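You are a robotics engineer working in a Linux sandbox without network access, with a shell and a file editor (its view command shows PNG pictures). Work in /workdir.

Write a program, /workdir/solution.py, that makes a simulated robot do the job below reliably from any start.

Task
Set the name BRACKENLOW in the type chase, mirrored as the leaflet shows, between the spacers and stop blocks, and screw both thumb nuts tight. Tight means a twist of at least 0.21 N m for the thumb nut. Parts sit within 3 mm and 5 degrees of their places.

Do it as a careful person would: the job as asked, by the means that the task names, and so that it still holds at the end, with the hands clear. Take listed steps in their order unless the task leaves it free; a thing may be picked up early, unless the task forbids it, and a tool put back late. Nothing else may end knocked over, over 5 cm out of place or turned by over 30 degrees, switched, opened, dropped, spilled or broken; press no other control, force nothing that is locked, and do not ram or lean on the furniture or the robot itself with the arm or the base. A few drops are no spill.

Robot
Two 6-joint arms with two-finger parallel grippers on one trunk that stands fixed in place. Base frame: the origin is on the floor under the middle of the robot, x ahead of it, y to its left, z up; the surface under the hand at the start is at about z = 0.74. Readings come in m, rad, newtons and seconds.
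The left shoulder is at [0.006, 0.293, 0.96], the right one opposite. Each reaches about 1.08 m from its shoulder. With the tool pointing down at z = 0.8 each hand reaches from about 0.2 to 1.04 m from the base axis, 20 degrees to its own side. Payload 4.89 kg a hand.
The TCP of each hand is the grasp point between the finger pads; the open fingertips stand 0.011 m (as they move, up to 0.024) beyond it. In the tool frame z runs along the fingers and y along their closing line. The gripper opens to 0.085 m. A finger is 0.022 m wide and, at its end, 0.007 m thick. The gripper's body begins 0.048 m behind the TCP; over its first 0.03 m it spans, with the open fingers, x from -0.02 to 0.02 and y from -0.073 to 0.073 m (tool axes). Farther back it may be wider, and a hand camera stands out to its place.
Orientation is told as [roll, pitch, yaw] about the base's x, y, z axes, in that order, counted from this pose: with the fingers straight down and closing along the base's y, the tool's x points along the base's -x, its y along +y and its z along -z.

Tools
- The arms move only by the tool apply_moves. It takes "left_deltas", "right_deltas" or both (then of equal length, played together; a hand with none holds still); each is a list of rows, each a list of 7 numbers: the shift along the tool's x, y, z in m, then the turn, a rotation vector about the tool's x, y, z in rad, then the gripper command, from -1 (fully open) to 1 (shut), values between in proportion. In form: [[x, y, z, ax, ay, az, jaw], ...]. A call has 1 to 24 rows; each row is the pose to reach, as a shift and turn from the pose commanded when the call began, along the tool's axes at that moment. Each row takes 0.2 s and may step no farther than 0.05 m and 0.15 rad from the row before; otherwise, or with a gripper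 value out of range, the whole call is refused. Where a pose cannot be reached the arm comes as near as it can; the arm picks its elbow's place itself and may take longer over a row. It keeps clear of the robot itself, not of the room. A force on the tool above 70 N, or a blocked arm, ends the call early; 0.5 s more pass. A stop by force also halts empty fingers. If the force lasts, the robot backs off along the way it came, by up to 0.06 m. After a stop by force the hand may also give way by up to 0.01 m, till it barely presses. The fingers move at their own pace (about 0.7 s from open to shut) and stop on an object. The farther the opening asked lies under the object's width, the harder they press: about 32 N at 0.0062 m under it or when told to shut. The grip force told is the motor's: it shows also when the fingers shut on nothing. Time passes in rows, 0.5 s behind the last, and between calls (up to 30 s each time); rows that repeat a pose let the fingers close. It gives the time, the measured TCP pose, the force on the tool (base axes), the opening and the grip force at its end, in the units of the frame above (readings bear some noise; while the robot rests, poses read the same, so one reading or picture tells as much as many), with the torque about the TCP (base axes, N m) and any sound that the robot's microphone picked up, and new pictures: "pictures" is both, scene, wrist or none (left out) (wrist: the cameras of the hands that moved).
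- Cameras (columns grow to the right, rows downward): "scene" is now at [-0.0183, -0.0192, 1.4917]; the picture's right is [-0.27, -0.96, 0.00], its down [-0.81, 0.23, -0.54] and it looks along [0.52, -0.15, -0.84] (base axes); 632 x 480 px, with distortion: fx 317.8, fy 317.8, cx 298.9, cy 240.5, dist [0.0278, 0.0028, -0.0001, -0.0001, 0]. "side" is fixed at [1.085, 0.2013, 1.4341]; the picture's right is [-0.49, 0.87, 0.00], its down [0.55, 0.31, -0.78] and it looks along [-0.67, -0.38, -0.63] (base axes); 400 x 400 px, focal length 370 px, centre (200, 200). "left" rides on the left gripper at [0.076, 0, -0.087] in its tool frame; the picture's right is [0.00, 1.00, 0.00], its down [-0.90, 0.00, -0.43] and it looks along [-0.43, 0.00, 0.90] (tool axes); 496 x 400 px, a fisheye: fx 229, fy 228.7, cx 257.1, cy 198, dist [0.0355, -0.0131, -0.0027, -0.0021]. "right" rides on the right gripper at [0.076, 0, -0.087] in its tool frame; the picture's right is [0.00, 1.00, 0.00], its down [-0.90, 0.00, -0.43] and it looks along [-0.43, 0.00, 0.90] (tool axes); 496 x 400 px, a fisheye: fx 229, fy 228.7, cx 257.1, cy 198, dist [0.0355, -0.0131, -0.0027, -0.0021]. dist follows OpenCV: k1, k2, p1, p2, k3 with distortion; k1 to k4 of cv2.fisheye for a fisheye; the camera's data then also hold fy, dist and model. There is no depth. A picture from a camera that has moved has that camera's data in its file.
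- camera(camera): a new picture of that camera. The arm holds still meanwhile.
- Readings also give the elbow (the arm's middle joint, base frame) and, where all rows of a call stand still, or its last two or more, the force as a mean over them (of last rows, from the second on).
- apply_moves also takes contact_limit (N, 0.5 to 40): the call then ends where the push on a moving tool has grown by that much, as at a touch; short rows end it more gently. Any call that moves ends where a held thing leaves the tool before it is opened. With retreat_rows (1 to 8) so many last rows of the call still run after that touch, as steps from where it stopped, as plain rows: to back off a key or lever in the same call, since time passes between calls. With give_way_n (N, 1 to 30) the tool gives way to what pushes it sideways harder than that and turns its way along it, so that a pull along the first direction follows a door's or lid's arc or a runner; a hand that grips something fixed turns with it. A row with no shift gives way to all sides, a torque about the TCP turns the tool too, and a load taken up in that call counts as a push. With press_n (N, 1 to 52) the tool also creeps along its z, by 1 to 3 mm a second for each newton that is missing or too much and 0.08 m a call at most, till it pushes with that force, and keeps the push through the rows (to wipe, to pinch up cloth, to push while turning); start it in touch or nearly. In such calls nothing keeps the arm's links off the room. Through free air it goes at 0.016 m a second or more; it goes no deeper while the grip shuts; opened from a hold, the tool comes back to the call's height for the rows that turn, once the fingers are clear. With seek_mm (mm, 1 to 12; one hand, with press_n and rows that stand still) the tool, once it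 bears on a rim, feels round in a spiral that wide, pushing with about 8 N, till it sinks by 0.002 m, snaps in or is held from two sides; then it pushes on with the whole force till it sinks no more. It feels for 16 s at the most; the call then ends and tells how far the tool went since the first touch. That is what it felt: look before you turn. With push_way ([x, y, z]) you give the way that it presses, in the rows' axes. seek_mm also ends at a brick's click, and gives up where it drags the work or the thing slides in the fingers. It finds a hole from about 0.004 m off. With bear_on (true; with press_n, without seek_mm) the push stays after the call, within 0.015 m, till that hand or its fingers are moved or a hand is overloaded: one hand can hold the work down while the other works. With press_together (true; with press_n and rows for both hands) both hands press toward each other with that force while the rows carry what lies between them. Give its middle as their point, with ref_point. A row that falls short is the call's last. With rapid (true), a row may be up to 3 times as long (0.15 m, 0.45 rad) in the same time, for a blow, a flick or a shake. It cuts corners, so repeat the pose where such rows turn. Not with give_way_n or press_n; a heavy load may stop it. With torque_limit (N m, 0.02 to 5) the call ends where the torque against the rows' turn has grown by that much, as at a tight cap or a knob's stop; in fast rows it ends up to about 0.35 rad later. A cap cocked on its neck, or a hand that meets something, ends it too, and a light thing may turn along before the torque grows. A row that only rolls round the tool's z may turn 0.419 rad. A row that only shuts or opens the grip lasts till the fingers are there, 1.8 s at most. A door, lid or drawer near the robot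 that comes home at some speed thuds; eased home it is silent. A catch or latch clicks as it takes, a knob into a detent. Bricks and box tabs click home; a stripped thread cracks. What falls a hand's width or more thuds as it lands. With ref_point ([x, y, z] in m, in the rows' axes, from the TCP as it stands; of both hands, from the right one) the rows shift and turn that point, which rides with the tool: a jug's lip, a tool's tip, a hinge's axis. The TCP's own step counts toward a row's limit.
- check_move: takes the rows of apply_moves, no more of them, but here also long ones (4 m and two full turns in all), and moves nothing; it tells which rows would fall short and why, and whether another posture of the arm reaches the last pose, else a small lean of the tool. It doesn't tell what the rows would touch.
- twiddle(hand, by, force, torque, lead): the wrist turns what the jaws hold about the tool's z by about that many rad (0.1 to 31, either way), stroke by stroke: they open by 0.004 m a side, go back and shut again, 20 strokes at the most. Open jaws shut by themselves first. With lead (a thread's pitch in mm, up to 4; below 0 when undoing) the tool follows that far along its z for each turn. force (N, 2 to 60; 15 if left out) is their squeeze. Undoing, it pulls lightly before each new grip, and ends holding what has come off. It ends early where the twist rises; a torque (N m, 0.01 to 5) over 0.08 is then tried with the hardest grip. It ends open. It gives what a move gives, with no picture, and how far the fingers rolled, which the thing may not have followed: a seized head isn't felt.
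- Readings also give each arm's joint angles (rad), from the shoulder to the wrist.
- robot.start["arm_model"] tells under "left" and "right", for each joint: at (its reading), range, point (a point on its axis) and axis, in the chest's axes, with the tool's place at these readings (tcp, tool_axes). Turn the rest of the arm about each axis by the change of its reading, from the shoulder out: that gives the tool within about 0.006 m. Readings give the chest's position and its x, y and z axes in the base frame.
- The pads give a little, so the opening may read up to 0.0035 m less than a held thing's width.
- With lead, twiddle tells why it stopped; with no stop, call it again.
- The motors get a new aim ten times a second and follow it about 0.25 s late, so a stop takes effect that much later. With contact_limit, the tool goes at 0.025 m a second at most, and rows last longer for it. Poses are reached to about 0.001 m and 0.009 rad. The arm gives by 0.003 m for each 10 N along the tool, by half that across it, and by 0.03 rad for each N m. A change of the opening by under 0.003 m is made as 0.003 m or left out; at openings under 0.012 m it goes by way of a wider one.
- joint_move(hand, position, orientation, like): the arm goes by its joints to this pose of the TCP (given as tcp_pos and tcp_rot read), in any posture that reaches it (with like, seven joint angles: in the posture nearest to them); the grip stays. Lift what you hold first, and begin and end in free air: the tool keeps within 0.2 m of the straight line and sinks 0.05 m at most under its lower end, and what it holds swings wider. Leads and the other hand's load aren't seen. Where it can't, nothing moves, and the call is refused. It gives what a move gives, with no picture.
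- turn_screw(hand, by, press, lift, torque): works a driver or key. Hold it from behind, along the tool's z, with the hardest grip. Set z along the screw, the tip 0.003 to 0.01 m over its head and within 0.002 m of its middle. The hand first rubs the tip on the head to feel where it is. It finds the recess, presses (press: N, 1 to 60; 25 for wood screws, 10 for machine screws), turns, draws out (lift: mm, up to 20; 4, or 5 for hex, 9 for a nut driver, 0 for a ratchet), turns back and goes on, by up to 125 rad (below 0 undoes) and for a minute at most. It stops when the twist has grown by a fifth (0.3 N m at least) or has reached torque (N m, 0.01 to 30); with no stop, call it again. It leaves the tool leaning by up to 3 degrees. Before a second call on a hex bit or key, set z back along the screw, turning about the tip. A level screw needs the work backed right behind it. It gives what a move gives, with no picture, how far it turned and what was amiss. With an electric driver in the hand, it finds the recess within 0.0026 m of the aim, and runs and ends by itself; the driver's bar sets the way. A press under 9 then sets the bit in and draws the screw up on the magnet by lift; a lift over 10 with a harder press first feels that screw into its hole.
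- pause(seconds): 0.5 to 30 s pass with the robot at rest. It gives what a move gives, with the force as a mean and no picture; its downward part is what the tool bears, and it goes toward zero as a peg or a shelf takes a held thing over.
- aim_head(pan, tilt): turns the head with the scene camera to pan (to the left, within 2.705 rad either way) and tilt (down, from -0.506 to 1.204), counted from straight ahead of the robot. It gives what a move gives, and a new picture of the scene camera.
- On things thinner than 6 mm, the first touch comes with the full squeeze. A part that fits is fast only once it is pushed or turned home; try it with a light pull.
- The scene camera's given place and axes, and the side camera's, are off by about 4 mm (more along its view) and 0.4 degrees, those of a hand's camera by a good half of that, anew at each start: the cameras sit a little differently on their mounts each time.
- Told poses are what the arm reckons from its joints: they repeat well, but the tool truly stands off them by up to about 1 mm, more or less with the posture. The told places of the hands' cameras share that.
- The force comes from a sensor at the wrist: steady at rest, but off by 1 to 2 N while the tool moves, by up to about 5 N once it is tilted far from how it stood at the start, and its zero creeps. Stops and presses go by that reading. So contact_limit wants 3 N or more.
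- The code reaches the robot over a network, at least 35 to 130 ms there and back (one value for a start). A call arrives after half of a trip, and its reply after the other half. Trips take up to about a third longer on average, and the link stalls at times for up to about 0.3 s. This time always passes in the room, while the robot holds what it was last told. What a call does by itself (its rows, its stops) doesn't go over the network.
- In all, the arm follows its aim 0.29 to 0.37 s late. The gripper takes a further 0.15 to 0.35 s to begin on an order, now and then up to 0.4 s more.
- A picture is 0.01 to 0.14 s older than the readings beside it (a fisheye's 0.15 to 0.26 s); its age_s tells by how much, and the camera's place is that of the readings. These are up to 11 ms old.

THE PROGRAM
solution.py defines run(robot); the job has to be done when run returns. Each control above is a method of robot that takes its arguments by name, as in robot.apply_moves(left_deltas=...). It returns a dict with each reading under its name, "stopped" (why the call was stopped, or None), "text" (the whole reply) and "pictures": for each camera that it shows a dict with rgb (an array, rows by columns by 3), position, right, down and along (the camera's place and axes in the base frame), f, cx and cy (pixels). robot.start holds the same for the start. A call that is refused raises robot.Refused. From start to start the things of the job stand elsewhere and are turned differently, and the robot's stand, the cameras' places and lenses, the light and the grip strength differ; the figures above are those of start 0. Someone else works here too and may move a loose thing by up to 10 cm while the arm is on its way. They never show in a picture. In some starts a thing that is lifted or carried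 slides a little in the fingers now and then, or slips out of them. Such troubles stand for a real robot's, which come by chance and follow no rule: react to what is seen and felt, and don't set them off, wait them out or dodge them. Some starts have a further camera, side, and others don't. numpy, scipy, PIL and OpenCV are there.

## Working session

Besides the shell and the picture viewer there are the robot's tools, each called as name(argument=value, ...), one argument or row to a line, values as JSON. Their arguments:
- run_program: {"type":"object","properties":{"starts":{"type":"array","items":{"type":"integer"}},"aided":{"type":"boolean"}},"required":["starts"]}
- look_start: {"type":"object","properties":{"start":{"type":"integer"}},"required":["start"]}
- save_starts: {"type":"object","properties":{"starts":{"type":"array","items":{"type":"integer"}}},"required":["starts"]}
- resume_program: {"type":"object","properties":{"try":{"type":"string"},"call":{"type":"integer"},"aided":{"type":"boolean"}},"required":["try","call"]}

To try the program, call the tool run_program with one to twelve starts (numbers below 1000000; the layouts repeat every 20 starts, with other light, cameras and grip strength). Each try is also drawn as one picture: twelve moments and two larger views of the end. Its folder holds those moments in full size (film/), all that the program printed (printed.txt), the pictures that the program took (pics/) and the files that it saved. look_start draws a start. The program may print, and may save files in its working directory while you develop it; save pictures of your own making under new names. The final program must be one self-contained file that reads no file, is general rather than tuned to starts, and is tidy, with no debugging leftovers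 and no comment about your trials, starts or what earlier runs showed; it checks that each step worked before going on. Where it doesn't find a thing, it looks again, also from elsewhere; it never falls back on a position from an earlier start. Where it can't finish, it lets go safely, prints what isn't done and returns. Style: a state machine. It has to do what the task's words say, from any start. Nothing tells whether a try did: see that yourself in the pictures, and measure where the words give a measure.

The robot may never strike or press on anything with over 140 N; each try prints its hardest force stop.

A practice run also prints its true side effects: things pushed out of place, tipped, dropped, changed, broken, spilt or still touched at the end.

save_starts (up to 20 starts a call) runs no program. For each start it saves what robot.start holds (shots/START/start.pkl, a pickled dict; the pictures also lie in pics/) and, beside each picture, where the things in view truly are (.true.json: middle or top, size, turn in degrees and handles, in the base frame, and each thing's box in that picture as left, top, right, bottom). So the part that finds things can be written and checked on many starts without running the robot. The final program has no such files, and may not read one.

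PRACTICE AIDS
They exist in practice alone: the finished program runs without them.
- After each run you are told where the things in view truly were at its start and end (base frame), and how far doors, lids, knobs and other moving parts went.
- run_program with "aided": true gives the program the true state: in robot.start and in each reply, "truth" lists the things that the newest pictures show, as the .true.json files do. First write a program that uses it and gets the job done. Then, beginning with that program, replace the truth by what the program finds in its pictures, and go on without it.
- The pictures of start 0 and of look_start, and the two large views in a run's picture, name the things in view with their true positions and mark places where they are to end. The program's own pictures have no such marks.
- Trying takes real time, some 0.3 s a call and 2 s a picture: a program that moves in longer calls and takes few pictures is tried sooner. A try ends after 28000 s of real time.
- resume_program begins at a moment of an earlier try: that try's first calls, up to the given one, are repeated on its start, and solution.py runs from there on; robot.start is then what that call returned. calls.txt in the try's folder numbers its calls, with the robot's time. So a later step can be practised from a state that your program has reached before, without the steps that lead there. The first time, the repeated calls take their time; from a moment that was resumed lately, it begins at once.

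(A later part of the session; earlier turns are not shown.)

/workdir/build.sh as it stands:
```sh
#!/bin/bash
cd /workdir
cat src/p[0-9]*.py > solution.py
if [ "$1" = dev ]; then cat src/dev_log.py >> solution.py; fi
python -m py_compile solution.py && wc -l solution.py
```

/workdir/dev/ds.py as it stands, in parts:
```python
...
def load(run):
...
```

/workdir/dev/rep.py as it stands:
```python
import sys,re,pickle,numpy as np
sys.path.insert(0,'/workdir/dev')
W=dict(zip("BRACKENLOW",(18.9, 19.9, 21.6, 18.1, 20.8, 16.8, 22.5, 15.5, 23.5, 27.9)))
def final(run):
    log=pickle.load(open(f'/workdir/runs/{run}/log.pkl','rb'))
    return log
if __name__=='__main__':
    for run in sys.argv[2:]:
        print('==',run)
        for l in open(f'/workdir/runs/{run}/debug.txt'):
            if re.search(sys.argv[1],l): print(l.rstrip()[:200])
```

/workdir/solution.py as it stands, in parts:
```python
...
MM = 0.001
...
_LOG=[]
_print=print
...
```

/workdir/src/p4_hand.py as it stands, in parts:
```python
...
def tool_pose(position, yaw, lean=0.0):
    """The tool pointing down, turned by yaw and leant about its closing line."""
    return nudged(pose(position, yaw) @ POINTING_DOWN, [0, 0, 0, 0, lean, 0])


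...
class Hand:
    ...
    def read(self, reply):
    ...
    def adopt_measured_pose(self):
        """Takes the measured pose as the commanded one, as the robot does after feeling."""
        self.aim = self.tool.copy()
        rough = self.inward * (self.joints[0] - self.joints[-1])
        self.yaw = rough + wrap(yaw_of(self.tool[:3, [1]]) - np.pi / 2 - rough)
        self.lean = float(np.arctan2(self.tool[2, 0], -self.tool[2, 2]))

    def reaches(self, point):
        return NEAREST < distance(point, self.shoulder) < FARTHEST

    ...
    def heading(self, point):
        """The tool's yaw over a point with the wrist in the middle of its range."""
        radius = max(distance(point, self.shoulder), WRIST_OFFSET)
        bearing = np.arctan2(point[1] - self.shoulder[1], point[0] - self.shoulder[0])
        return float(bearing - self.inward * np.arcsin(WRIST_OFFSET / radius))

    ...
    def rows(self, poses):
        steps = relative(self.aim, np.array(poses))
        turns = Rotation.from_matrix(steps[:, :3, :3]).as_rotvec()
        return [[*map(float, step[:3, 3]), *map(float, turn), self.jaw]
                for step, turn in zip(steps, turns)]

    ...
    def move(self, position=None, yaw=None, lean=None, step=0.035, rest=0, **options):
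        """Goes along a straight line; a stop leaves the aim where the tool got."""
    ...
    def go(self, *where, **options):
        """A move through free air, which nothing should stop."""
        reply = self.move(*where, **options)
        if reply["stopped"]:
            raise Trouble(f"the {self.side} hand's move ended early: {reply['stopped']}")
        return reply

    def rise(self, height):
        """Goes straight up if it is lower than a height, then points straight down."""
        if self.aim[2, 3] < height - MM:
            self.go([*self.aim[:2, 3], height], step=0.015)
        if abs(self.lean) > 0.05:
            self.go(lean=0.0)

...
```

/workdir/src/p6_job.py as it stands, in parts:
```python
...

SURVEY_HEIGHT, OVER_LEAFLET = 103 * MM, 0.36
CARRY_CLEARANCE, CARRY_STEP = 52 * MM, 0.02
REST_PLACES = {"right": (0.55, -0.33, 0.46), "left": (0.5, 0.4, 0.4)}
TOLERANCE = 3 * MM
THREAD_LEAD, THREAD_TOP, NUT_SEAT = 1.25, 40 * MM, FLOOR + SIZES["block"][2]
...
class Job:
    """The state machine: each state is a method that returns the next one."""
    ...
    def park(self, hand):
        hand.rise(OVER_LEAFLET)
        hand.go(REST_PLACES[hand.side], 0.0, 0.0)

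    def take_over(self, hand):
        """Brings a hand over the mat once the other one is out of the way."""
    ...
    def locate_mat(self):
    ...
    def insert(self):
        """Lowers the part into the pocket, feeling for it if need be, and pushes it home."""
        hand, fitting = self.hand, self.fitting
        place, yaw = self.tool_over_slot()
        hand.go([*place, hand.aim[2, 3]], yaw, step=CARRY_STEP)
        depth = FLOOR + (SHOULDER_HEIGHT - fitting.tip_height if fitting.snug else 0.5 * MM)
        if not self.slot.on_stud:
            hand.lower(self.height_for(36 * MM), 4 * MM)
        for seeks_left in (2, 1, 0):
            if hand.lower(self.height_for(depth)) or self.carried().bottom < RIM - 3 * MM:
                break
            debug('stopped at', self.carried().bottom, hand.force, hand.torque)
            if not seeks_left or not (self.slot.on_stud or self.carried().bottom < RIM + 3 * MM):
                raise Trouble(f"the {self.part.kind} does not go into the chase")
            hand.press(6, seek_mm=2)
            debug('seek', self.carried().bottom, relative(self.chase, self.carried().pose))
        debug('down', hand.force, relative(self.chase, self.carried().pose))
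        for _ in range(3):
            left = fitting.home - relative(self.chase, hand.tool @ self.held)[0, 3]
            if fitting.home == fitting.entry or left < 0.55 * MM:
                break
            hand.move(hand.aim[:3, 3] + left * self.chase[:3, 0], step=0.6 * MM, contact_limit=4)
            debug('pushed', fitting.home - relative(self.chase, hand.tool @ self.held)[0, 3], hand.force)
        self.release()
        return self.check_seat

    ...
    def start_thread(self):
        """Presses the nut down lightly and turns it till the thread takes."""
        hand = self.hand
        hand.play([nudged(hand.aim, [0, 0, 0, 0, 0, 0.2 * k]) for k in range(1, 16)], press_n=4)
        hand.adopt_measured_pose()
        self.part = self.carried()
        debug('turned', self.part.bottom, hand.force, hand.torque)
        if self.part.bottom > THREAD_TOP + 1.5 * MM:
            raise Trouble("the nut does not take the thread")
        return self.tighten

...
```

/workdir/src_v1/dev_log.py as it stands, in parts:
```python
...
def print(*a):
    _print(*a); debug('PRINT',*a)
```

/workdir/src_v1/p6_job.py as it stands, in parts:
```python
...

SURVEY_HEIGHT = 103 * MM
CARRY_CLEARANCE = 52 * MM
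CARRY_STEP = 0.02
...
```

```bash
cd /workdir; python - <<'E'
def sub(path, old, new):
    s=open(path).read(); assert s.count(old)==1,(path,old,s.count(old)); open(path,'w').write(s.replace(old,new))
H='src/p4_hand.py'; J='src/p6_job.py'
sub(J,'''SURVEY_HEIGHT, OVER_LEAFLET = 103 * MM, 0.36
''','''SURVEY_HEIGHT = 103 * MM
''')
sub(J,'''REST_PLACES = {"right": (0.55, -0.33, 0.46), "left": (0.5, 0.4, 0.4)}
''','''# The right hand comes and goes above the leaflet, the left one below the resting right one.
TRAVEL_HEIGHTS = {"right": 0.36, "left": 0.14}
REST_PLACES = {"right": (0.62, -0.35, 0.56), "left": (0.5, 0.4, 0.3)}
''')
sub(J,'''        hand.rise(OVER_LEAFLET)
        hand.go(REST''','''        hand.rise(TRAVEL_HEIGHTS[hand.side])
        hand.go(REST''')
sub(J,'''            hand.rise(OVER_LEAFLET)
            hand.go([*middle, hand.aim[2, 3]], hand.heading(middle), 0.0)
            hand.go([*middle, 0.14])
''','''            hand.rise(TRAVEL_HEIGHTS[hand.side])
            hand.go([*middle, TRAVEL_HEIGHTS[hand.side]], hand.heading(middle), 0.0)
            hand.go([*middle, 0.14])
''')
sub(J,'''        for _ in range(3):
            left = fitting.home''','''        for _ in range(5):
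            left = fitting.home''')
sub(J,'''            hand.move(hand.aim[:3, 3] + left * self.chase[:3, 0], step=0.6 * MM, contact_limit=4)
''','''            hand.adopt_measured_pose()
            hand.move(hand.position + left * self.chase[:3, 0], yaw, 0.0, 0.6 * MM, contact_limit=4)
''')
E
cat > dev/inject_park.py <<'E'

def run(robot):
    job = Job(robot); job.locate_mat()
    job.take_over(job.right)
    job.left.calibrated = True
    job.take_over(job.left)
    h = job.left; bad = []; n = 0
    for dx in (-0.2, -0.1, 0, 0.1, 0.2):
        for dy in (-0.14, 0, 0.14):
            p = job.mat + [dx, dy]
            if not h.reaches(p): continue
            for turn in (-2.3, -0.8, 0.8, 2.3):
                for z in (0.04, 0.14):
                    n += 1
                    path = h.path([*p, z], h.heading(p) + turn, 0, 0.035)[::-4][::-1]
                    t = robot.check_move(left_deltas=h.rows([tool_pose(r[:3], *r[3:]) for r in path]))['text']
                    if 'fall short' in t: bad.append((dx, dy, turn, z, 'arm' if 'other arm' in t else t[:90]))
    _print(job.mat, n, bad)
    job.park(h); job.take_over(job.right); job.park(job.right)
E
./build.sh dev; cat dev/inject_park.py | sed 's/^def run/_LOG.append(type("x",(),dict(log=[])))\ndef run/' >> solution.py
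```

```text
1732 solution.py
```

run_program(
  starts=[3],
  aided=true,
)

```text
start 3: the program ran to its end; ended at 42 s after 102 calls; force stops 0; side effects: none; picture: runs/018_start3/film.png
truly, at the start (base frame, m): type chase middle [0.441, -0.338, 0.765], turned 179.0 degrees; brass letter w middle [0.361, -0.206, 0.755], turned -144.0 degrees; brass letter o middle [0.578, -0.19, 0.755], turned -155.0 degrees; brass letter l middle [0.577, -0.143, 0.755], turned -176.0 degrees; brass letter n middle [0.362, -0.131, 0.755], turned 171.0 degrees; brass letter e middle [0.315, -0.19, 0.755], turned -177.0 degrees; brass letter k middle [0.635, -0.266, 0.755], turned -154.0 degrees; brass letter c middle [0.62, -0.145, 0.755], turned -178.0 degrees; brass letter a middle [0.264, -0.187, 0.755], turned 170.0 degrees; brass letter r middle [0.526, -0.131, 0.755], turned -38.0 degrees; brass letter b middle [0.535, -0.224, 0.755], turned -176.0 degrees; silver spacer middle [0.494, -0.196, 0.753], turned 98.0 degrees; black stop block middle [0.512, -0.345, 0.755], turned -150.0 degrees; silver spacer middle [0.45, -0.205, 0.753], turned -166.0 degrees; black stop block middle [0.393, -0.33, 0.755], turned 150.0 degrees; thumb nut middle [0.652, -0.34, 0.75], turned 131.0 degrees
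truly, at the end (base frame, m): type chase middle [0.441, -0.338, 0.765], turned 179.0 degrees; brass letter w middle [0.361, -0.206, 0.755], turned -144.0 degrees; brass letter o middle [0.578, -0.19, 0.755], turned -155.0 degrees; brass letter l middle [0.577, -0.143, 0.755], turned -176.0 degrees; brass letter n middle [0.362, -0.131, 0.755], turned 171.0 degrees; brass letter e middle [0.315, -0.19, 0.755], turned -177.0 degrees; brass letter k middle [0.635, -0.266, 0.755], turned -154.0 degrees; brass letter c middle [0.62, -0.145, 0.755], turned -178.0 degrees; brass letter a middle [0.264, -0.187, 0.755], turned 170.0 degrees; brass letter r middle [0.526, -0.131, 0.755], turned -38.0 degrees; brass letter b middle [0.535, -0.224, 0.755], turned -176.0 degrees; silver spacer middle [0.494, -0.196, 0.753], turned 98.0 degrees; black stop block middle [0.512, -0.345, 0.755], turned -150.0 degrees; silver spacer middle [0.45, -0.205, 0.753], turned -166.0 degrees; black stop block middle [0.393, -0.33, 0.755], turned 150.0 degrees; thumb nut middle [0.652, -0.34, 0.75], turned 131.0 degrees
[ 0.454      -0.25714286] 88 []
```

```bash
cd /workdir; ./build.sh dev; df -h /workdir | tail -1; du -sh runs
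```

```text
1732 solution.py
/dev/vda        252G  5.0G   77G   7% /
3.5G	runs
```

run_program(
  starts=[43,21,22,24,25,26,27,29,30,31],
)

```text
start 43: the program ran to its end; ended at 943 s after 372 calls; force stops 0; side effects: none; picture: runs/019_start43/film.png
truly, at the start (base frame, m): type chase middle [0.441, -0.338, 0.765], turned 179.0 degrees; brass letter w middle [0.361, -0.206, 0.755], turned -144.0 degrees; brass letter o middle [0.578, -0.19, 0.755], turned -155.0 degrees; brass letter l middle [0.577, -0.143, 0.755], turned -176.0 degrees; brass letter n middle [0.362, -0.131, 0.755], turned 171.0 degrees; brass letter e middle [0.315, -0.19, 0.755], turned -177.0 degrees; brass letter k middle [0.635, -0.266, 0.755], turned -154.0 degrees; brass letter c middle [0.62, -0.145, 0.755], turned -178.0 degrees; brass letter a middle [0.264, -0.187, 0.755], turned 170.0 degrees; brass letter r middle [0.526, -0.131, 0.755], turned -38.0 degrees; brass letter b middle [0.535, -0.224, 0.755], turned -176.0 degrees; silver spacer middle [0.494, -0.196, 0.753], turned 98.0 degrees; black stop block middle [0.512, -0.345, 0.755], turned -150.0 degrees; silver spacer middle [0.45, -0.205, 0.753], turned -166.0 degrees; black stop block middle [0.393, -0.33, 0.755], turned 150.0 degrees; thumb nut middle [0.652, -0.34, 0.75], turned 131.0 degrees
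truly, at the end (base frame, m): type chase middle [0.441, -0.338, 0.765], turned 179.0 degrees; brass letter w middle [0.533, -0.286, 0.763], turned 179.0 degrees; brass letter o middle [0.507, -0.286, 0.763], turned 179.0 degrees; brass letter l middle [0.487, -0.286, 0.763], turned 179.0 degrees; brass letter n middle [0.468, -0.286, 0.763], turned 179.0 degrees; brass letter e middle [0.448, -0.285, 0.763], turned 179.0 degrees; brass letter k middle [0.429, -0.285, 0.763], turned 179.0 degrees; brass letter c middle [0.41, -0.284, 0.763], turned 179.0 degrees; brass letter a middle [0.39, -0.284, 0.763], turned 179.0 degrees; brass letter r middle [0.369, -0.283, 0.763], turned 179.0 degrees; brass letter b middle [0.349, -0.283, 0.763], turned 178.0 degrees; silver spacer middle [0.553, -0.287, 0.761], turned -1.0 degrees; black stop block middle [0.575, -0.288, 0.763], turned 179.0 degrees; silver spacer middle [0.332, -0.283, 0.761], turned 177.0 degrees; black stop block middle [0.309, -0.282, 0.763], turned 179.0 degrees; thumb nut middle [0.575, -0.288, 0.782], turned 177.0 degrees
look_at_part: the spacer is no longer where it was
pick: the fingers met something on the way to the nut
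search: the left hand's move ended early: the arm fell short
recover: the left hand's move ended early: the arm fell short
recover: the left hand's move ended early: the arm fell short
recover: the left hand's move ended early: the arm fell short
recover: the left hand's move ended early: the arm fell short
recover: the left hand's move ended early: the arm fell short
recover: the left hand's move ended early: the arm fell short
recover: the left hand's move ended early: the arm fell short
recover: the left hand's move ended early: the arm fell short
recover: the left hand's move ended early: the arm fell short
recover: the left hand's move ended early: the arm fell short
recover: the left hand's move ended early: the arm fell short
finish: the left hand's move ended early: the arm fell short
Not in place: nut
cpu 26.3

start 21: the program ran to its end; ended at 1249 s after 438 calls; force stops 0; side effects: none; picture: runs/019_start21/film.png
truly, at the start (base frame, m): type chase middle [0.439, -0.241, 0.765], turned -178.0 degrees; brass letter w middle [0.439, -0.045, 0.755], turned -163.0 degrees; brass letter o middle [0.576, -0.093, 0.755], turned -3.0 degrees; brass letter l middle [0.578, -0.027, 0.755], turned 180.0 degrees; brass letter n middle [0.349, -0.1, 0.755], turned 46.0 degrees; brass letter e middle [0.297, -0.065, 0.755], turned 152.0 degrees; brass letter k middle [0.649, -0.104, 0.755], turned 178.0 degrees; brass letter c middle [0.619, -0.057, 0.755], turned -58.0 degrees; brass letter a middle [0.341, -0.055, 0.755], turned -178.0 degrees; brass letter r middle [0.507, -0.045, 0.755], turned 178.0 degrees; brass letter b middle [0.513, -0.108, 0.755], turned -174.0 degrees; silver spacer middle [0.473, -0.1, 0.753], turned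 -159.0 degrees; black stop block middle [0.635, -0.184, 0.755], turned -168.0 degrees; silver spacer middle [0.413, -0.124, 0.753], turned 166.0 degrees; black stop block middle [0.3, -0.253, 0.755], turned -152.0 degrees; thumb nut middle [0.637, -0.238, 0.75], turned -165.0 degrees
truly, at the end (base frame, m): type chase middle [0.439, -0.241, 0.765], turned -178.0 degrees; brass letter w middle [0.528, -0.185, 0.763], turned -178.0 degrees; brass letter o middle [0.502, -0.186, 0.763], turned 2.0 degrees; brass letter l middle [0.483, -0.186, 0.763], turned -178.0 degrees; brass letter n middle [0.463, -0.187, 0.763], turned -178.0 degrees; brass letter e middle [0.443, -0.187, 0.763], turned -178.0 degrees; brass letter k middle [0.424, -0.188, 0.763], turned -178.0 degrees; brass letter c middle [0.404, -0.189, 0.763], turned -178.0 degrees; brass letter a middle [0.385, -0.189, 0.763], turned -178.0 degrees; brass letter r middle [0.364, -0.19, 0.763], turned -178.0 degrees; brass letter b middle [0.344, -0.19, 0.763], turned -178.0 degrees; silver spacer middle [0.548, -0.185, 0.761], turned -178.0 degrees; black stop block middle [0.57, -0.183, 0.763], turned -178.0 degrees; silver spacer middle [0.327, -0.191, 0.761], turned -179.0 degrees; black stop block middle [0.304, -0.192, 0.763], turned -178.0 degrees; thumb nut middle [0.57, -0.184, 0.782], turned -120.0 degrees
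pick: the part has slipped out of the right hand
carry: the part has slipped out of the right hand
carry: the part has slipped out of the right hand
pick: the fingers did not close on the L
The name is set and locked.
cpu 44.2

start 22: the program ran to its end; ended at 1096 s after 396 calls; force stops 0; side effects: none; picture: runs/019_start22/film.png
truly, at the start (base frame, m): type chase middle [0.464, -0.232, 0.765], turned -177.0 degrees; brass letter w middle [0.363, -0.11, 0.755], turned 180.0 degrees; brass letter o middle [0.569, -0.108, 0.755], turned 178.0 degrees; brass letter l middle [0.601, -0.064, 0.755], turned 53.0 degrees; brass letter n middle [0.251, -0.144, 0.755], turned -166.0 degrees; brass letter e middle [0.36, -0.05, 0.755], turned -163.0 degrees; brass letter k middle [0.649, -0.098, 0.755], turned -146.0 degrees; brass letter c middle [0.644, -0.043, 0.755], turned 169.0 degrees; brass letter a middle [0.28, -0.028, 0.755], turned -167.0 degrees; brass letter r middle [0.534, -0.04, 0.755], turned 163.0 degrees; brass letter b middle [0.472, -0.061, 0.755], turned -174.0 degrees; silver spacer middle [0.477, -0.109, 0.753], turned 149.0 degrees; black stop block middle [0.639, -0.174, 0.755], turned -172.0 degrees; silver spacer middle [0.422, -0.07, 0.753], turned -151.0 degrees; black stop block middle [0.28, -0.208, 0.755], turned -173.0 degrees; thumb nut middle [0.66, -0.268, 0.75], turned 159.0 degrees
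truly, at the end (base frame, m): type chase middle [0.464, -0.231, 0.765], turned -177.0 degrees; brass letter w middle [0.553, -0.174, 0.763], turned -177.0 degrees; brass letter o middle [0.527, -0.175, 0.763], turned -177.0 degrees; brass letter l middle [0.507, -0.176, 0.763], turned -177.0 degrees; brass letter n middle [0.488, -0.177, 0.763], turned -177.0 degrees; brass letter e middle [0.468, -0.178, 0.763], turned -177.0 degrees; brass letter k middle [0.449, -0.179, 0.763], turned -177.0 degrees; brass letter c middle [0.429, -0.18, 0.763], turned -177.0 degrees; brass letter a middle [0.409, -0.181, 0.763], turned -177.0 degrees; brass letter r middle [0.388, -0.182, 0.763], turned -177.0 degrees; brass letter b middle [0.368, -0.184, 0.763], turned -177.0 degrees; silver spacer middle [0.573, -0.173, 0.761], turned -177.0 degrees; black stop block middle [0.595, -0.171, 0.763], turned -177.0 degrees; silver spacer middle [0.351, -0.184, 0.761], turned -178.0 degrees; black stop block middle [0.328, -0.186, 0.763], turned -177.0 degrees; thumb nut middle [0.594, -0.172, 0.782], turned -160.0 degrees
survey: the chase is not to be seen
survey: the chase is not to be seen
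survey: the chase is not to be seen
survey: the chase is not to be seen
survey: the chase is not to be seen
survey: the chase is not to be seen
carry: the spacer has slid in the fingers
The name is set and locked.
cpu 20.9

start 24: the program ran to its end; ended at 1005 s after 320 calls; force stops 0; side effects: none; picture: runs/019_start24/film.png
truly, at the start (base frame, m): type chase middle [0.428, -0.251, 0.765], turned -179.0 degrees; brass letter w middle [0.371, -0.104, 0.755], turned 64.0 degrees; brass letter o middle [0.573, -0.115, 0.755], turned -177.0 degrees; brass letter l middle [0.574, -0.059, 0.755], turned -161.0 degrees; brass letter n middle [0.39, -0.044, 0.755], turned 170.0 degrees; brass letter e middle [0.325, -0.029, 0.755], turned 151.0 degrees; brass letter k middle [0.642, -0.173, 0.755], turned -127.0 degrees; brass letter c middle [0.622, -0.026, 0.755], turned -157.0 degrees; brass letter a middle [0.269, -0.09, 0.755], turned 136.0 degrees; brass letter r middle [0.502, -0.035, 0.755], turned -146.0 degrees; brass letter b middle [0.51, -0.098, 0.755], turned 163.0 degrees; silver spacer middle [0.457, -0.078, 0.753], turned 177.0 degrees; black stop block middle [0.488, -0.282, 0.755], turned -160.0 degrees; silver spacer middle [0.475, -0.139, 0.753], turned 177.0 degrees; black stop block middle [0.291, -0.275, 0.755], turned -166.0 degrees; thumb nut middle [0.639, -0.282, 0.75], turned 155.0 degrees
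truly, at the end (base frame, m): type chase middle [0.428, -0.251, 0.765], turned -179.0 degrees; brass letter w middle [0.516, -0.196, 0.763], turned -179.0 degrees; brass letter o middle [0.49, -0.197, 0.763], turned -179.0 degrees; brass letter l middle [0.471, -0.197, 0.763], turned -179.0 degrees; brass letter n middle [0.452, -0.198, 0.763], turned -179.0 degrees; brass letter e middle [0.431, -0.198, 0.763], turned -179.0 degrees; brass letter k middle [0.412, -0.198, 0.763], turned -179.0 degrees; brass letter c middle [0.393, -0.199, 0.763], turned -179.0 degrees; brass letter a middle [0.373, -0.199, 0.763], turned -179.0 degrees; brass letter r middle [0.352, -0.2, 0.763], turned -179.0 degrees; brass letter b middle [0.332, -0.201, 0.763], turned -178.0 degrees; silver spacer middle [0.316, -0.201, 0.761], turned -178.0 degrees; black stop block middle [0.56, -0.195, 0.763], turned -179.0 degrees; silver spacer middle [0.536, -0.195, 0.761], turned -179.0 degrees; black stop block middle [0.293, -0.201, 0.763], turned -179.0 degrees; thumb nut middle [0.56, -0.195, 0.782], turned -161.0 degrees
The name is set and locked.
cpu 20.3

start 25: the program ran to its end; ended at 1072 s after 338 calls; force stops 0; side effects: none; picture: runs/019_start25/film.png
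truly, at the start (base frame, m): type chase middle [0.451, -0.246, 0.765], turned -180.0 degrees; brass letter w middle [0.446, -0.063, 0.755], turned -178.0 degrees; brass letter o middle [0.571, -0.115, 0.755], turned 159.0 degrees; brass letter l middle [0.554, -0.046, 0.755], turned 151.0 degrees; brass letter n middle [0.346, -0.088, 0.755], turned 176.0 degrees; brass letter e middle [0.342, -0.132, 0.755], turned -144.0 degrees; brass letter k middle [0.66, -0.162, 0.755], turned 42.0 degrees; brass letter c middle [0.632, -0.035, 0.755], turned -142.0 degrees; brass letter a middle [0.258, -0.066, 0.755], turned -167.0 degrees; brass letter r middle [0.499, -0.04, 0.755], turned 163.0 degrees; brass letter b middle [0.388, -0.061, 0.755], turned 157.0 degrees; silver spacer middle [0.528, -0.132, 0.753], turned -179.0 degrees; black stop block middle [0.569, -0.255, 0.755], turned -144.0 degrees; silver spacer middle [0.433, -0.132, 0.753], turned 180.0 degrees; black stop block middle [0.277, -0.226, 0.755], turned -171.0 degrees; thumb nut middle [0.646, -0.238, 0.75], turned -171.0 degrees
truly, at the end (base frame, m): type chase middle [0.45, -0.246, 0.765], turned -180.0 degrees; brass letter w middle [0.541, -0.192, 0.763], turned -180.0 degrees; brass letter o middle [0.515, -0.193, 0.763], turned -180.0 degrees; brass letter l middle [0.495, -0.192, 0.763], turned -180.0 degrees; brass letter n middle [0.476, -0.192, 0.763], turned -179.0 degrees; brass letter e middle [0.456, -0.193, 0.763], turned -180.0 degrees; brass letter k middle [0.437, -0.193, 0.763], turned -180.0 degrees; brass letter c middle [0.417, -0.193, 0.763], turned -180.0 degrees; brass letter a middle [0.397, -0.193, 0.763], turned -180.0 degrees; brass letter r middle [0.376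, -0.193, 0.763], turned -180.0 degrees; brass letter b middle [0.356, -0.193, 0.763], turned -179.0 degrees; silver spacer middle [0.561, -0.192, 0.761], turned -180.0 degrees; black stop block middle [0.583, -0.192, 0.763], turned -180.0 degrees; silver spacer middle [0.34, -0.194, 0.761], turned -179.0 degrees; black stop block middle [0.317, -0.194, 0.763], turned -179.0 degrees; thumb nut middle [0.583, -0.192, 0.782], turned -131.0 degrees
The name is set and locked.
cpu 54.9

start 26: the program ran to its end; ended at 966 s after 311 calls; force stops 0; side effects: none; picture: runs/019_start26/film.png
truly, at the start (base frame, m): type chase middle [0.445, -0.285, 0.765], turned 180.0 degrees; brass letter w middle [0.365, -0.158, 0.755], turned -173.0 degrees; brass letter o middle [0.638, -0.272, 0.755], turned 168.0 degrees; brass letter l middle [0.571, -0.103, 0.755], turned 174.0 degrees; brass letter n middle [0.356, -0.102, 0.755], turned -69.0 degrees; brass letter e middle [0.259, -0.161, 0.755], turned 179.0 degrees; brass letter k middle [0.645, -0.21, 0.755], turned -167.0 degrees; brass letter c middle [0.637, -0.127, 0.755], turned -172.0 degrees; brass letter a middle [0.286, -0.073, 0.755], turned 167.0 degrees; brass letter r middle [0.598, -0.146, 0.755], turned -167.0 degrees; brass letter b middle [0.512, -0.124, 0.755], turned 147.0 degrees; silver spacer middle [0.463, -0.144, 0.753], turned -178.0 degrees; black stop block middle [0.529, -0.342, 0.755], turned -148.0 degrees; silver spacer middle [0.417, -0.111, 0.753], turned 179.0 degrees; black stop block middle [0.333, -0.325, 0.755], turned 161.0 degrees; thumb nut middle [0.635, -0.327, 0.75], turned -178.0 degrees
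truly, at the end (base frame, m): type chase middle [0.445, -0.285, 0.765], turned 180.0 degrees; brass letter w middle [0.535, -0.233, 0.763], turned 179.0 degrees; brass letter o middle [0.509, -0.232, 0.763], turned 179.0 degrees; brass letter l middle [0.49, -0.233, 0.763], turned 179.0 degrees; brass letter n middle [0.471, -0.232, 0.763], turned 179.0 degrees; brass letter e middle [0.451, -0.232, 0.763], turned 179.0 degrees; brass letter k middle [0.432, -0.233, 0.763], turned 180.0 degrees; brass letter c middle [0.412, -0.232, 0.763], turned 180.0 degrees; brass letter a middle [0.392, -0.231, 0.763], turned 180.0 degrees; brass letter r middle [0.372, -0.232, 0.763], turned 180.0 degrees; brass letter b middle [0.352, -0.231, 0.763], turned 180.0 degrees; silver spacer middle [0.555, -0.233, 0.761], turned 180.0 degrees; black stop block middle [0.578, -0.233, 0.763], turned 180.0 degrees; silver spacer middle [0.335, -0.231, 0.761], turned 180.0 degrees; black stop block middle [0.312, -0.231, 0.763], turned 180.0 degrees; thumb nut middle [0.578, -0.233, 0.782], turned -134.0 degrees
The name is set and locked.
cpu 16.3

start 27: the program ran to its end; ended at 970 s after 314 calls; force stops 0; side effects: none; picture: runs/019_start27/film.png
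truly, at the start (base frame, m): type chase middle [0.439, -0.245, 0.765], turned 179.0 degrees; brass letter w middle [0.436, -0.061, 0.755], turned -179.0 degrees; brass letter o middle [0.565, -0.1, 0.755], turned 177.0 degrees; brass letter l middle [0.604, -0.038, 0.755], turned 153.0 degrees; brass letter n middle [0.375, -0.056, 0.755], turned 174.0 degrees; brass letter e middle [0.343, -0.132, 0.755], turned -5.0 degrees; brass letter k middle [0.65, -0.111, 0.755], turned 180.0 degrees; brass letter c middle [0.607, -0.089, 0.755], turned -164.0 degrees; brass letter a middle [0.286, -0.043, 0.755], turned -164.0 degrees; brass letter r middle [0.504, -0.026, 0.755], turned -153.0 degrees; brass letter b middle [0.525, -0.11, 0.755], turned 177.0 degrees; silver spacer middle [0.383, -0.12, 0.753], turned -157.0 degrees; black stop block middle [0.637, -0.158, 0.755], turned 155.0 degrees; silver spacer middle [0.43, -0.111, 0.753], turned 154.0 degrees; black stop block middle [0.254, -0.171, 0.755], turned -162.0 degrees; thumb nut middle [0.63, -0.23, 0.75], turned -178.0 degrees
truly, at the end (base frame, m): type chase middle [0.439, -0.245, 0.765], turned 179.0 degrees; brass letter w middle [0.531, -0.194, 0.763], turned 179.0 degrees; brass letter o middle [0.505, -0.193, 0.763], turned 179.0 degrees; brass letter l middle [0.485, -0.193, 0.763], turned 179.0 degrees; brass letter n middle [0.466, -0.193, 0.763], turned 178.0 degrees; brass letter e middle [0.446, -0.193, 0.763], turned 178.0 degrees; brass letter k middle [0.426, -0.192, 0.763], turned 179.0 degrees; brass letter c middle [0.407, -0.192, 0.763], turned 179.0 degrees; brass letter a middle [0.387, -0.191, 0.763], turned 179.0 degrees; brass letter r middle [0.366, -0.19, 0.763],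 turned 179.0 degrees; brass letter b middle [0.347, -0.19, 0.763], turned 179.0 degrees; silver spacer middle [0.329, -0.19, 0.761], turned 179.0 degrees; black stop block middle [0.573, -0.195, 0.763], turned 179.0 degrees; silver spacer middle [0.551, -0.194, 0.761], turned 179.0 degrees; black stop block middle [0.307, -0.189, 0.763], turned 179.0 degrees; thumb nut middle [0.573, -0.195, 0.782], turned -143.0 degrees
The name is set and locked.
cpu 18.4

start 29: the program ran to its end; ended at 984 s after 332 calls; force stops 0; side effects: none; picture: runs/019_start29/film.png
truly, at the start (base frame, m): type chase middle [0.44, -0.24, 0.765], turned -179.0 degrees; brass letter w middle [0.434, -0.042, 0.755], turned 179.0 degrees; brass letter o middle [0.573, -0.118, 0.755], turned -48.0 degrees; brass letter l middle [0.584, -0.048, 0.755], turned -173.0 degrees; brass letter n middle [0.26, -0.124, 0.755], turned -172.0 degrees; brass letter e middle [0.25, -0.181, 0.755], turned 158.0 degrees; brass letter k middle [0.642, -0.098, 0.755], turned -168.0 degrees; brass letter c middle [0.634, -0.035, 0.755], turned 173.0 degrees; brass letter a middle [0.254, -0.059, 0.755], turned 180.0 degrees; brass letter r middle [0.538, -0.039, 0.755], turned -169.0 degrees; brass letter b middle [0.496, -0.062, 0.755], turned -154.0 degrees; silver spacer middle [0.458, -0.105, 0.753], turned 167.0 degrees; black stop block middle [0.509, -0.284, 0.755], turned -156.0 degrees; silver spacer middle [0.381, -0.102, 0.753], turned -150.0 degrees; black stop block middle [0.33, -0.236, 0.755], turned -175.0 degrees; thumb nut middle [0.633, -0.292, 0.75], turned 171.0 degrees
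truly, at the end (base frame, m): type chase middle [0.44, -0.239, 0.765], turned -179.0 degrees; brass letter w middle [0.529, -0.184, 0.763], turned -179.0 degrees; brass letter o middle [0.504, -0.184, 0.763], turned 1.0 degrees; brass letter l middle [0.484, -0.185, 0.763], turned -179.0 degrees; brass letter n middle [0.465, -0.185, 0.763], turned -179.0 degrees; brass letter e middle [0.445, -0.187, 0.763], turned -179.0 degrees; brass letter k middle [0.425, -0.186, 0.763], turned -179.0 degrees; brass letter c middle [0.406, -0.187, 0.763], turned -179.0 degrees; brass letter a middle [0.386, -0.187, 0.763], turned -179.0 degrees; brass letter r middle [0.365, -0.189, 0.763], turned -179.0 degrees; brass letter b middle [0.345, -0.189, 0.763], turned -179.0 degrees; silver spacer middle [0.549, -0.183, 0.761], turned -179.0 degrees; black stop block middle [0.571, -0.183, 0.763], turned -179.0 degrees; silver spacer middle [0.328, -0.189, 0.761], turned -177.0 degrees; black stop block middle [0.305, -0.19, 0.763], turned -179.0 degrees; thumb nut middle [0.572, -0.183, 0.782], turned -143.0 degrees
The name is set and locked.
cpu 26.4

start 30: the program ran to its end; ended at 1250 s after 442 calls; force stops 0; side effects: none; picture: runs/019_start30/film.png
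truly, at the start (base frame, m): type chase middle [0.445, -0.248, 0.765], turned -180.0 degrees; brass letter w middle [0.365, -0.088, 0.755], turned -165.0 degrees; brass letter o middle [0.582, -0.112, 0.755], turned 146.0 degrees; brass letter l middle [0.615, -0.033, 0.755], turned -154.0 degrees; brass letter n middle [0.416, -0.041, 0.755], turned -34.0 degrees; brass letter e middle [0.287, -0.091, 0.755], turned 80.0 degrees; brass letter k middle [0.647, -0.134, 0.755], turned -169.0 degrees; brass letter c middle [0.514, -0.06, 0.755], turned 156.0 degrees; brass letter a middle [0.352, -0.037, 0.755], turned 104.0 degrees; brass letter r middle [0.464, -0.048, 0.755], turned -166.0 degrees; brass letter b middle [0.521, -0.13, 0.755], turned -167.0 degrees; silver spacer middle [0.457, -0.123, 0.753], turned 174.0 degrees; black stop block middle [0.535, -0.248, 0.755], turned -159.0 degrees; silver spacer middle [0.395, -0.137, 0.753], turned -161.0 degrees; black stop block middle [0.253, -0.169, 0.755], turned -159.0 degrees; thumb nut middle [0.637, -0.246, 0.75], turned -178.0 degrees
truly, at the end (base frame, m): type chase middle [0.445, -0.248, 0.765], turned 180.0 degrees; brass letter w middle [0.536, -0.195, 0.763], turned 180.0 degrees; brass letter o middle [0.51, -0.195, 0.763], turned 180.0 degrees; brass letter l middle [0.49, -0.195, 0.763], turned 180.0 degrees; brass letter n middle [0.47, -0.195, 0.763], turned 179.0 degrees; brass letter e middle [0.45, -0.195, 0.763], turned 179.0 degrees; brass letter k middle [0.432, -0.195, 0.763], turned 180.0 degrees; brass letter c middle [0.412, -0.195, 0.763], turned 180.0 degrees; brass letter a middle [0.392, -0.195, 0.763], turned -180.0 degrees; brass letter r middle [0.371, -0.195,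 0.763], turned -180.0 degrees; brass letter b middle [0.351, -0.195, 0.763], turned 180.0 degrees; silver spacer middle [0.556, -0.195, 0.761], turned 180.0 degrees; black stop block middle [0.578, -0.195, 0.763], turned 0.0 degrees; silver spacer middle [0.335, -0.195, 0.761], turned -179.0 degrees; black stop block middle [0.312, -0.195, 0.763], turned 180.0 degrees; thumb nut middle [0.578, -0.195, 0.782], turned -143.0 degrees
pick: the part has slipped out of the right hand
carry: the part has slipped out of the right hand
carry: the part has slipped out of the right hand
The name is set and locked.
cpu 42.3

start 31: the program ran to its end; ended at 1118 s after 367 calls; force stops 0; side effects: none; picture: runs/019_start31/film.png
truly, at the start (base frame, m): type chase middle [0.445, -0.248, 0.765], turned -180.0 degrees; brass letter w middle [0.382, -0.115, 0.755], turned -158.0 degrees; brass letter o middle [0.642, -0.175, 0.755], turned -159.0 degrees; brass letter l middle [0.621, -0.067, 0.755], turned 73.0 degrees; brass letter n middle [0.424, -0.039, 0.755], turned -170.0 degrees; brass letter e middle [0.323, -0.11, 0.755], turned 169.0 degrees; brass letter k middle [0.577, -0.136, 0.755], turned 168.0 degrees; brass letter c middle [0.638, -0.12, 0.755], turned -166.0 degrees; brass letter a middle [0.264, -0.09, 0.755], turned -154.0 degrees; brass letter r middle [0.522, -0.051, 0.755], turned 176.0 degrees; brass letter b middle [0.528, -0.116, 0.755], turned -177.0 degrees; silver spacer middle [0.473, -0.061, 0.753], turned -169.0 degrees; black stop block middle [0.546, -0.259, 0.755], turned -166.0 degrees; silver spacer middle [0.464, -0.135, 0.753], turned 165.0 degrees; black stop block middle [0.266, -0.173, 0.755],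 turned 148.0 degrees; thumb nut middle [0.639, -0.287, 0.75], turned 153.0 degrees
truly, at the end (base frame, m): type chase middle [0.445, -0.248, 0.765], turned 180.0 degrees; brass letter w middle [0.536, -0.195, 0.763], turned 180.0 degrees; brass letter o middle [0.509, -0.196, 0.763], turned -180.0 degrees; brass letter l middle [0.49, -0.196, 0.763], turned -180.0 degrees; brass letter n middle [0.471, -0.195, 0.763], turned -180.0 degrees; brass letter e middle [0.451, -0.195, 0.763], turned -180.0 degrees; brass letter k middle [0.432, -0.195, 0.763], turned 180.0 degrees; brass letter c middle [0.412, -0.195, 0.763], turned -180.0 degrees; brass letter a middle [0.391, -0.195, 0.763], turned -180.0 degrees; brass letter r middle [0.371, -0.195, 0.763], turned -179.0 degrees; brass letter b middle [0.351, -0.195, 0.763], turned -179.0 degrees; silver spacer middle [0.334, -0.195, 0.761], turned -179.0 degrees; black stop block middle [0.578, -0.196, 0.763], turned 180.0 degrees; silver spacer middle [0.556, -0.195, 0.761], turned 180.0 degrees; black stop block middle [0.312, -0.195, 0.763], turned 180.0 degrees; thumb nut middle [0.578, -0.195, 0.782], turned -161.0 degrees
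pick: the part has slipped out of the right hand
pick: the part has slipped out of the right hand
The name is set and locked.
cpu 31.6
```

```bash
cd /workdir; cat > dev/calls.py <<'E'
import pickle,numpy as np,re,sys
run,side,a,b=sys.argv[1],sys.argv[2],int(sys.argv[3]),int(sys.argv[4])
log=pickle.load(open(f'/workdir/runs/{run}/log.pkl','rb'))
for j in range(a,b+1):
    r=log[j]['reply']; k=log[j]['kw']
    if side+'_tcp_pos' not in r: print(j,log[j]['name'],r['text'][:150]); continue
    extra=[l[:170] for l in r['text'].split('\n') if not re.match(r'(left_|right_|chest|head|clock|left joints|right joints|stopped|$)',l)]
    print(j,r[side+'_tcp_pos'],r[side+'_tcp_rot'],r[side+'_ft_force'],r[side+'_grip_width'],len(k.get(side+'_deltas',[])),(r['stopped'] or '')[:70],*extra)
E
python dev/rep.py 'PRINT|calibrated|hunt|look nut|found' 019_start43 | cut -c1-200 | head -14; python dev/calls.py 019_start43 left 326 352; python dev/rep.py 'PRINT|calibrated|found' 019_start22 | cut -c1-200
```

```text
== 019_start43
#13 found [('N', [0.361, -0.129]), ('A', [0.264, -0.185]), ('K', [0.635, -0.262]), ('O', [0.577, -0.188]), ('W', [0.36, -0.204]), ('nut', [0.653, -0.338]), ('R', [0.527, -0.128]), ('E', [0.316, -0.188
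#25 calibrated right 0.0749 0.7432 [-1.9 0.7 -0.5 | 1 1 3]
#25 found [('N', [0.362, -0.131]), ('O', [0.578, -0.19]), ('K', [0.635, -0.265]), ('A', [0.265, -0.186]), ('W', [0.361, -0.206]), ('nut', [0.652, -0.339]), ('R', [0.527, -0.13]), ('E', [0.315, -0.19])
#237 PRINT look_at_part: the spacer is no longer where it was
#248 found [('nut', [0.652, -0.339]), ('nut', [0.25, -0.377])] strays [[0.4785, -0.1328, 0.02], [0.552, -0.4943, 0.02], [0.7515, -0.4433, 0.02], [0.5745, -0.4943, 0.02], [0.5295, -0.4943, 0.02], [0.72
#256 hunt [0.5039, -0.1935, 0.0898] spacer 0.5789 [478.2 -133.2 9.9 | 0 -0 17]
#282 look nut 0.7941 [-0.2 0.1 0.0 | 0 0 0]
#321 calibrated left 0.0886 0.7430 [0.7 -0.2 0.6 | -6 -2 1]
#322 look nut 0.7804 [-0.2 0.5 0.0 | 0 0 0]
#326 PRINT pick: the fingers met something on the way to the nut
#342 found [] strays [[0.2565, -0.3758, 0.02], [0.5505, -0.4943, 0.02], [0.573, -0.4943, 0.02], [0.7515, -0.1088, 0.02], [0.7245, -0.3203, 0.02], [0.5295, -0.4943, 0.02], [0.729, -0.3968, 0.02], [0.70
#349 PRINT search: the left hand's move ended early: the arm fell short
#351 PRINT recover: the left hand's move ended early: the arm fell short
326 [0.2493, -0.3765, 0.7907] [0.002, -0.002, -1.168] [-0.7, -0.6, 0.5] 0.038 8  left hand out of reach, approached as far as the arm can: row 2 (row 2: the arm would meet the other arm; short by 0.005 m and 0.0 rad)
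327 [0.2493, -0.3765, 0.7907] [0.002, -0.002, -1.168] [-0.5, -0.5, 0.3] 0.042 1 
328 [0.25, -0.3769, 0.8463] [0.002, -0.004, -1.168] [-0.6, -0.7, -0.5] 0.042 4 
329 [0.2499, -0.3769, 0.8828] [0.002, -0.004, -1.168] [-0.4, 0.0, 0.2] 0.042 3 
330 [0.4594, 0.2698, 1.0187] [-0.002, -0.003, -0.199] [-0.5, -0.8, 0.5] 0.042 20 
331 [0.5016, 0.399, 1.0447] [0.002, 0.0, -0.005] [-1.0, -0.4, 0.0] 0.042 4 
332 [0.5009, 0.399, 1.0442] [0.003, 0.0, -0.007] [-0.7, -0.6, -0.3] 0.042 0 
333 [0.5009, 0.399, 1.0443] [0.005, 0.0, -0.006] [-0.8, -0.4, 0.3] 0.042 0 
334 [0.5012, 0.3989, 1.0442] [0.005, 0.0, -0.007] [-0.6, -0.6, 0.0] 0.042 0 
335 [0.5012, 0.3989, 1.0442] [0.005, 0.0, -0.005] [-0.6, -0.6, 0.5] 0.042 0 
336 [0.5012, 0.3988, 1.0442] [0.005, 0.0, -0.007] [-0.3, -0.6, 0.5] 0.042 0 
337 [0.5012, 0.3988, 1.0442] [0.005, 0.0, -0.007] [-0.5, -0.2, 0.5] 0.042 0 
338 [0.5012, 0.3988, 1.0442] [0.005, 0.0, -0.007] [-0.4, -0.2, 0.4] 0.042 0 
339 [0.5012, 0.3989, 1.0442] [0.005, 0.0, -0.005] [-0.5, -0.2, 0.3] 0.042 0 
340 [0.5013, 0.3989, 1.0442] [0.005, 0.0, -0.005] [-0.9, -0.3, 0.2] 0.042 0 
341 [0.5012, 0.3988, 1.0442] [0.005, 0.0, -0.007] [-0.5, -0.6, 0.3] 0.042 0 
342 [0.5013, 0.399, 1.0442] [0.005, 0.0, -0.005] [-0.1, 0.0, 0.5] 0.042 0 
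343 [0.5013, 0.3989, 1.0442] [0.005, 0.0, -0.005] [-0.1, -0.3, 0.5] 0.042 0 
344 [0.5013, 0.3989, 1.0441] [0.004, 0.0, -0.005] [-0.5, -0.4, 0.5] 0.042 0 
345 [0.4552, -0.2648, 0.8809] [0.007, 0.005, -0.876] [-0.5, 0.6, 0.4] 0.042 20 
346 [0.4561, -0.2655, 0.8823] [0.005, 0.003, -0.876] [-0.6, 0.3, 0.1] 0.042 1 
347 [0.4561, -0.2655, 0.8822] [0.005, 0.003, -0.876] [-0.7, 0.2, 0.0] 0.0848 1 
348 [0.2904, -0.4145, 0.8318] [-0.001, 0.003, -2.22] [-0.5, -0.1, 0.1] 0.0848 14 
349 [0.2341, -0.3998, 0.8326] [-0.002, 0.004, -2.227] [-0.2, -0.5, 0.1] 0.0848 9  left hand out of reach, approached as far as the arm can: row 3 (row 3: the arm would meet the other arm; short by 0.033 m and 0.0 rad)
350 [0.2344, -0.3997, 0.8324] [-0.002, 0.004, -2.227] [-0.2, -0.4, 0.3] 0.0848 1 
351 [0.2344, -0.3997, 0.8324] [-0.002, 0.004, -2.227] [-0.4, -0.3, 0.3] 0.0848 1  left hand out of reach, approached as far as the arm can: row 1 (row 1: the arm would meet the other arm; short by 0.013 m and 0.0 rad)
352 [0.2344, -0.3997, 0.8324] [-0.002, 0.004, -2.227] [-0.4, -0.5, 0.2] 0.0848 1 
== 019_start22
#13 found [('O', [0.571, -0.108]), ('K', [0.652, -0.099]), ('R', [0.536, -0.04]), ('A', [0.283, -0.027]), ('N', [0.253, -0.146]), ('W', [0.365, -0.11]), ('B', [0.473, -0.06]), ('nut', [0.663, -0.27]),
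#25 calibrated right 0.1105 0.7434 [0.3 -3.3 -1.7 | -8 -1 -6]
#25 PRINT survey: the chase is not to be seen
#37 PRINT survey: the chase is not to be seen
#47 PRINT survey: the chase is not to be seen
#57 PRINT survey: the chase is not to be seen
#67 PRINT survey: the chase is not to be seen
#77 PRINT survey: the chase is not to be seen
#87 found [('N', [0.251, -0.144]), ('A', [0.28, -0.029]), ('O', [0.569, -0.108]), ('W', [0.363, -0.11]), ('K', [0.649, -0.098]), ('block', [0.638, -0.175]), ('R', [0.533, -0.04]), ('B', [0.471, -0.061
#128 PRINT carry: the spacer has slid in the fingers
#363 calibrated left 0.1189 0.7430 [-0.2 -1.4 1.3 | -9 -1 0]
#396 PRINT The name is set and locked.
#396 PRINT cpu 20.9000
```

View /workdir/runs/019_start43/film.png

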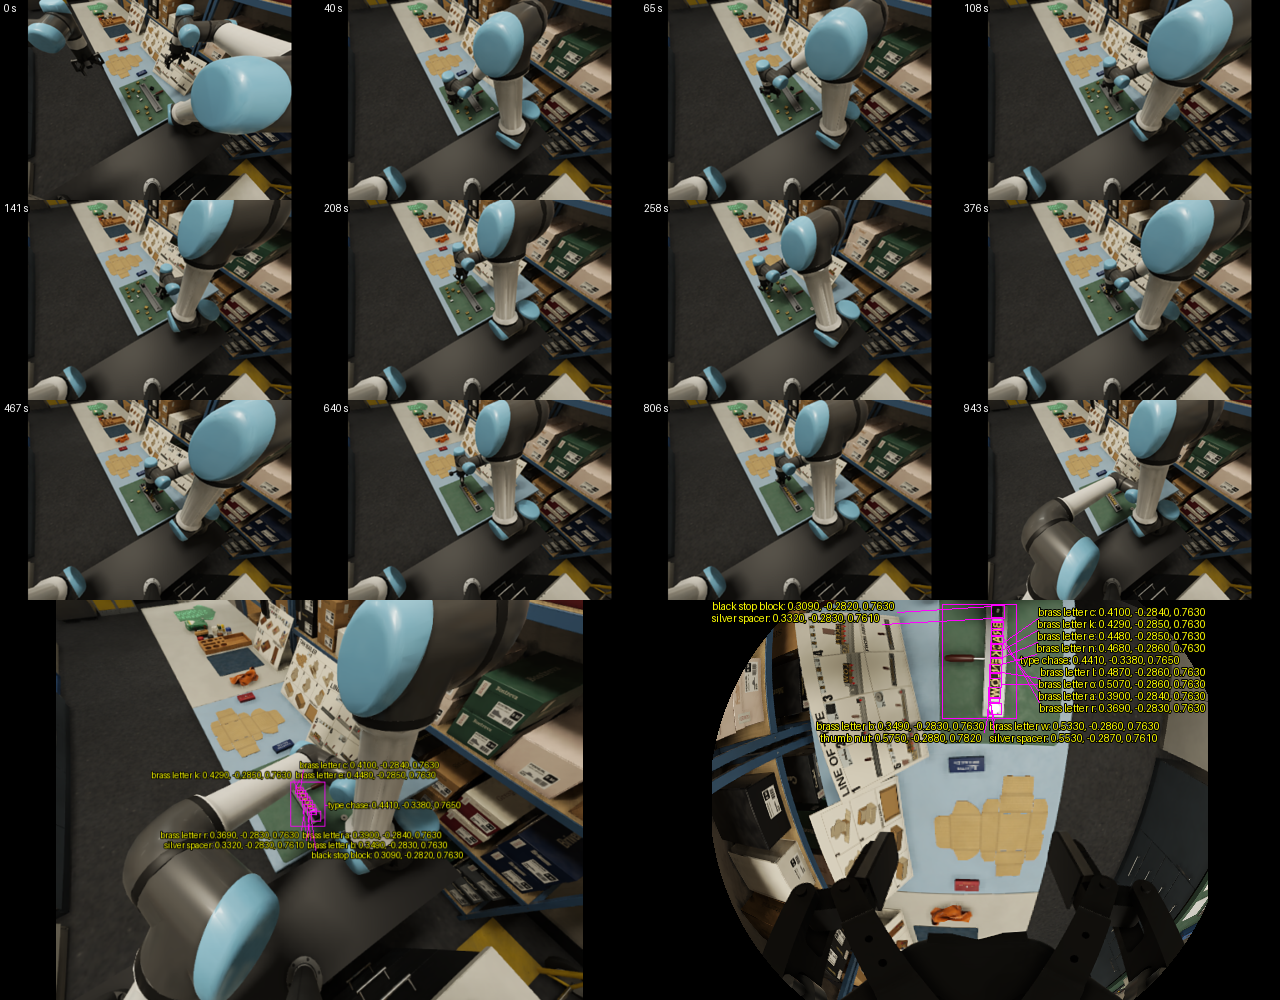

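```bash
cd /workdir; cat > dev/inject_park.py <<'E'

_LOG.append(type("x",(),dict(log=[])))
def run(robot):
    job = Job(robot); job.locate_mat()
    job.take_over(job.right)
    job.left.calibrated = True
    job.take_over(job.left)
    h = job.left; r = job.right
    h.go([0.45, -0.05, 0.14])
    for park in [(0.55,-0.33,0.46),(0.45,-0.40,0.56),(0.40,-0.48,0.56),(0.38,-0.42,0.62),(0.36,-0.52,0.50)]:
        rep = r.move(park, 0.0, 0.0)
        _print(park, rep['stopped'], r.joints[:4], rep['right_elbow'])
        for y in (-0.42, -0.37, -0.3):
            row = []
            for x in (0.21, 0.24, 0.27, 0.31, 0.38, 0.46, 0.56):
                p = np.array([x, y]); s = ''
                for turn in (-2.3, -1.05, 0, 1.05, 2.3):
                    path = (h.path([*p, 0.11], h.heading(p) + turn, 0, 0.035)[::-4][::-1]) + [np.array([*p, z, h.heading(p) + turn, 0]) for z in (0.07, 0.03)]
                    t = robot.check_move(left_deltas=h.rows([tool_pose(q[:3], *q[3:]) for q in path]))['text']
                    s += '.' if 'fall short' not in t else 'A' if 'other arm' in t else 'x'
                row.append(s)
            _print('  ', y, *row)
E
./build.sh dev; cat dev/inject_park.py >> solution.py
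```

```text
1732 solution.py
```

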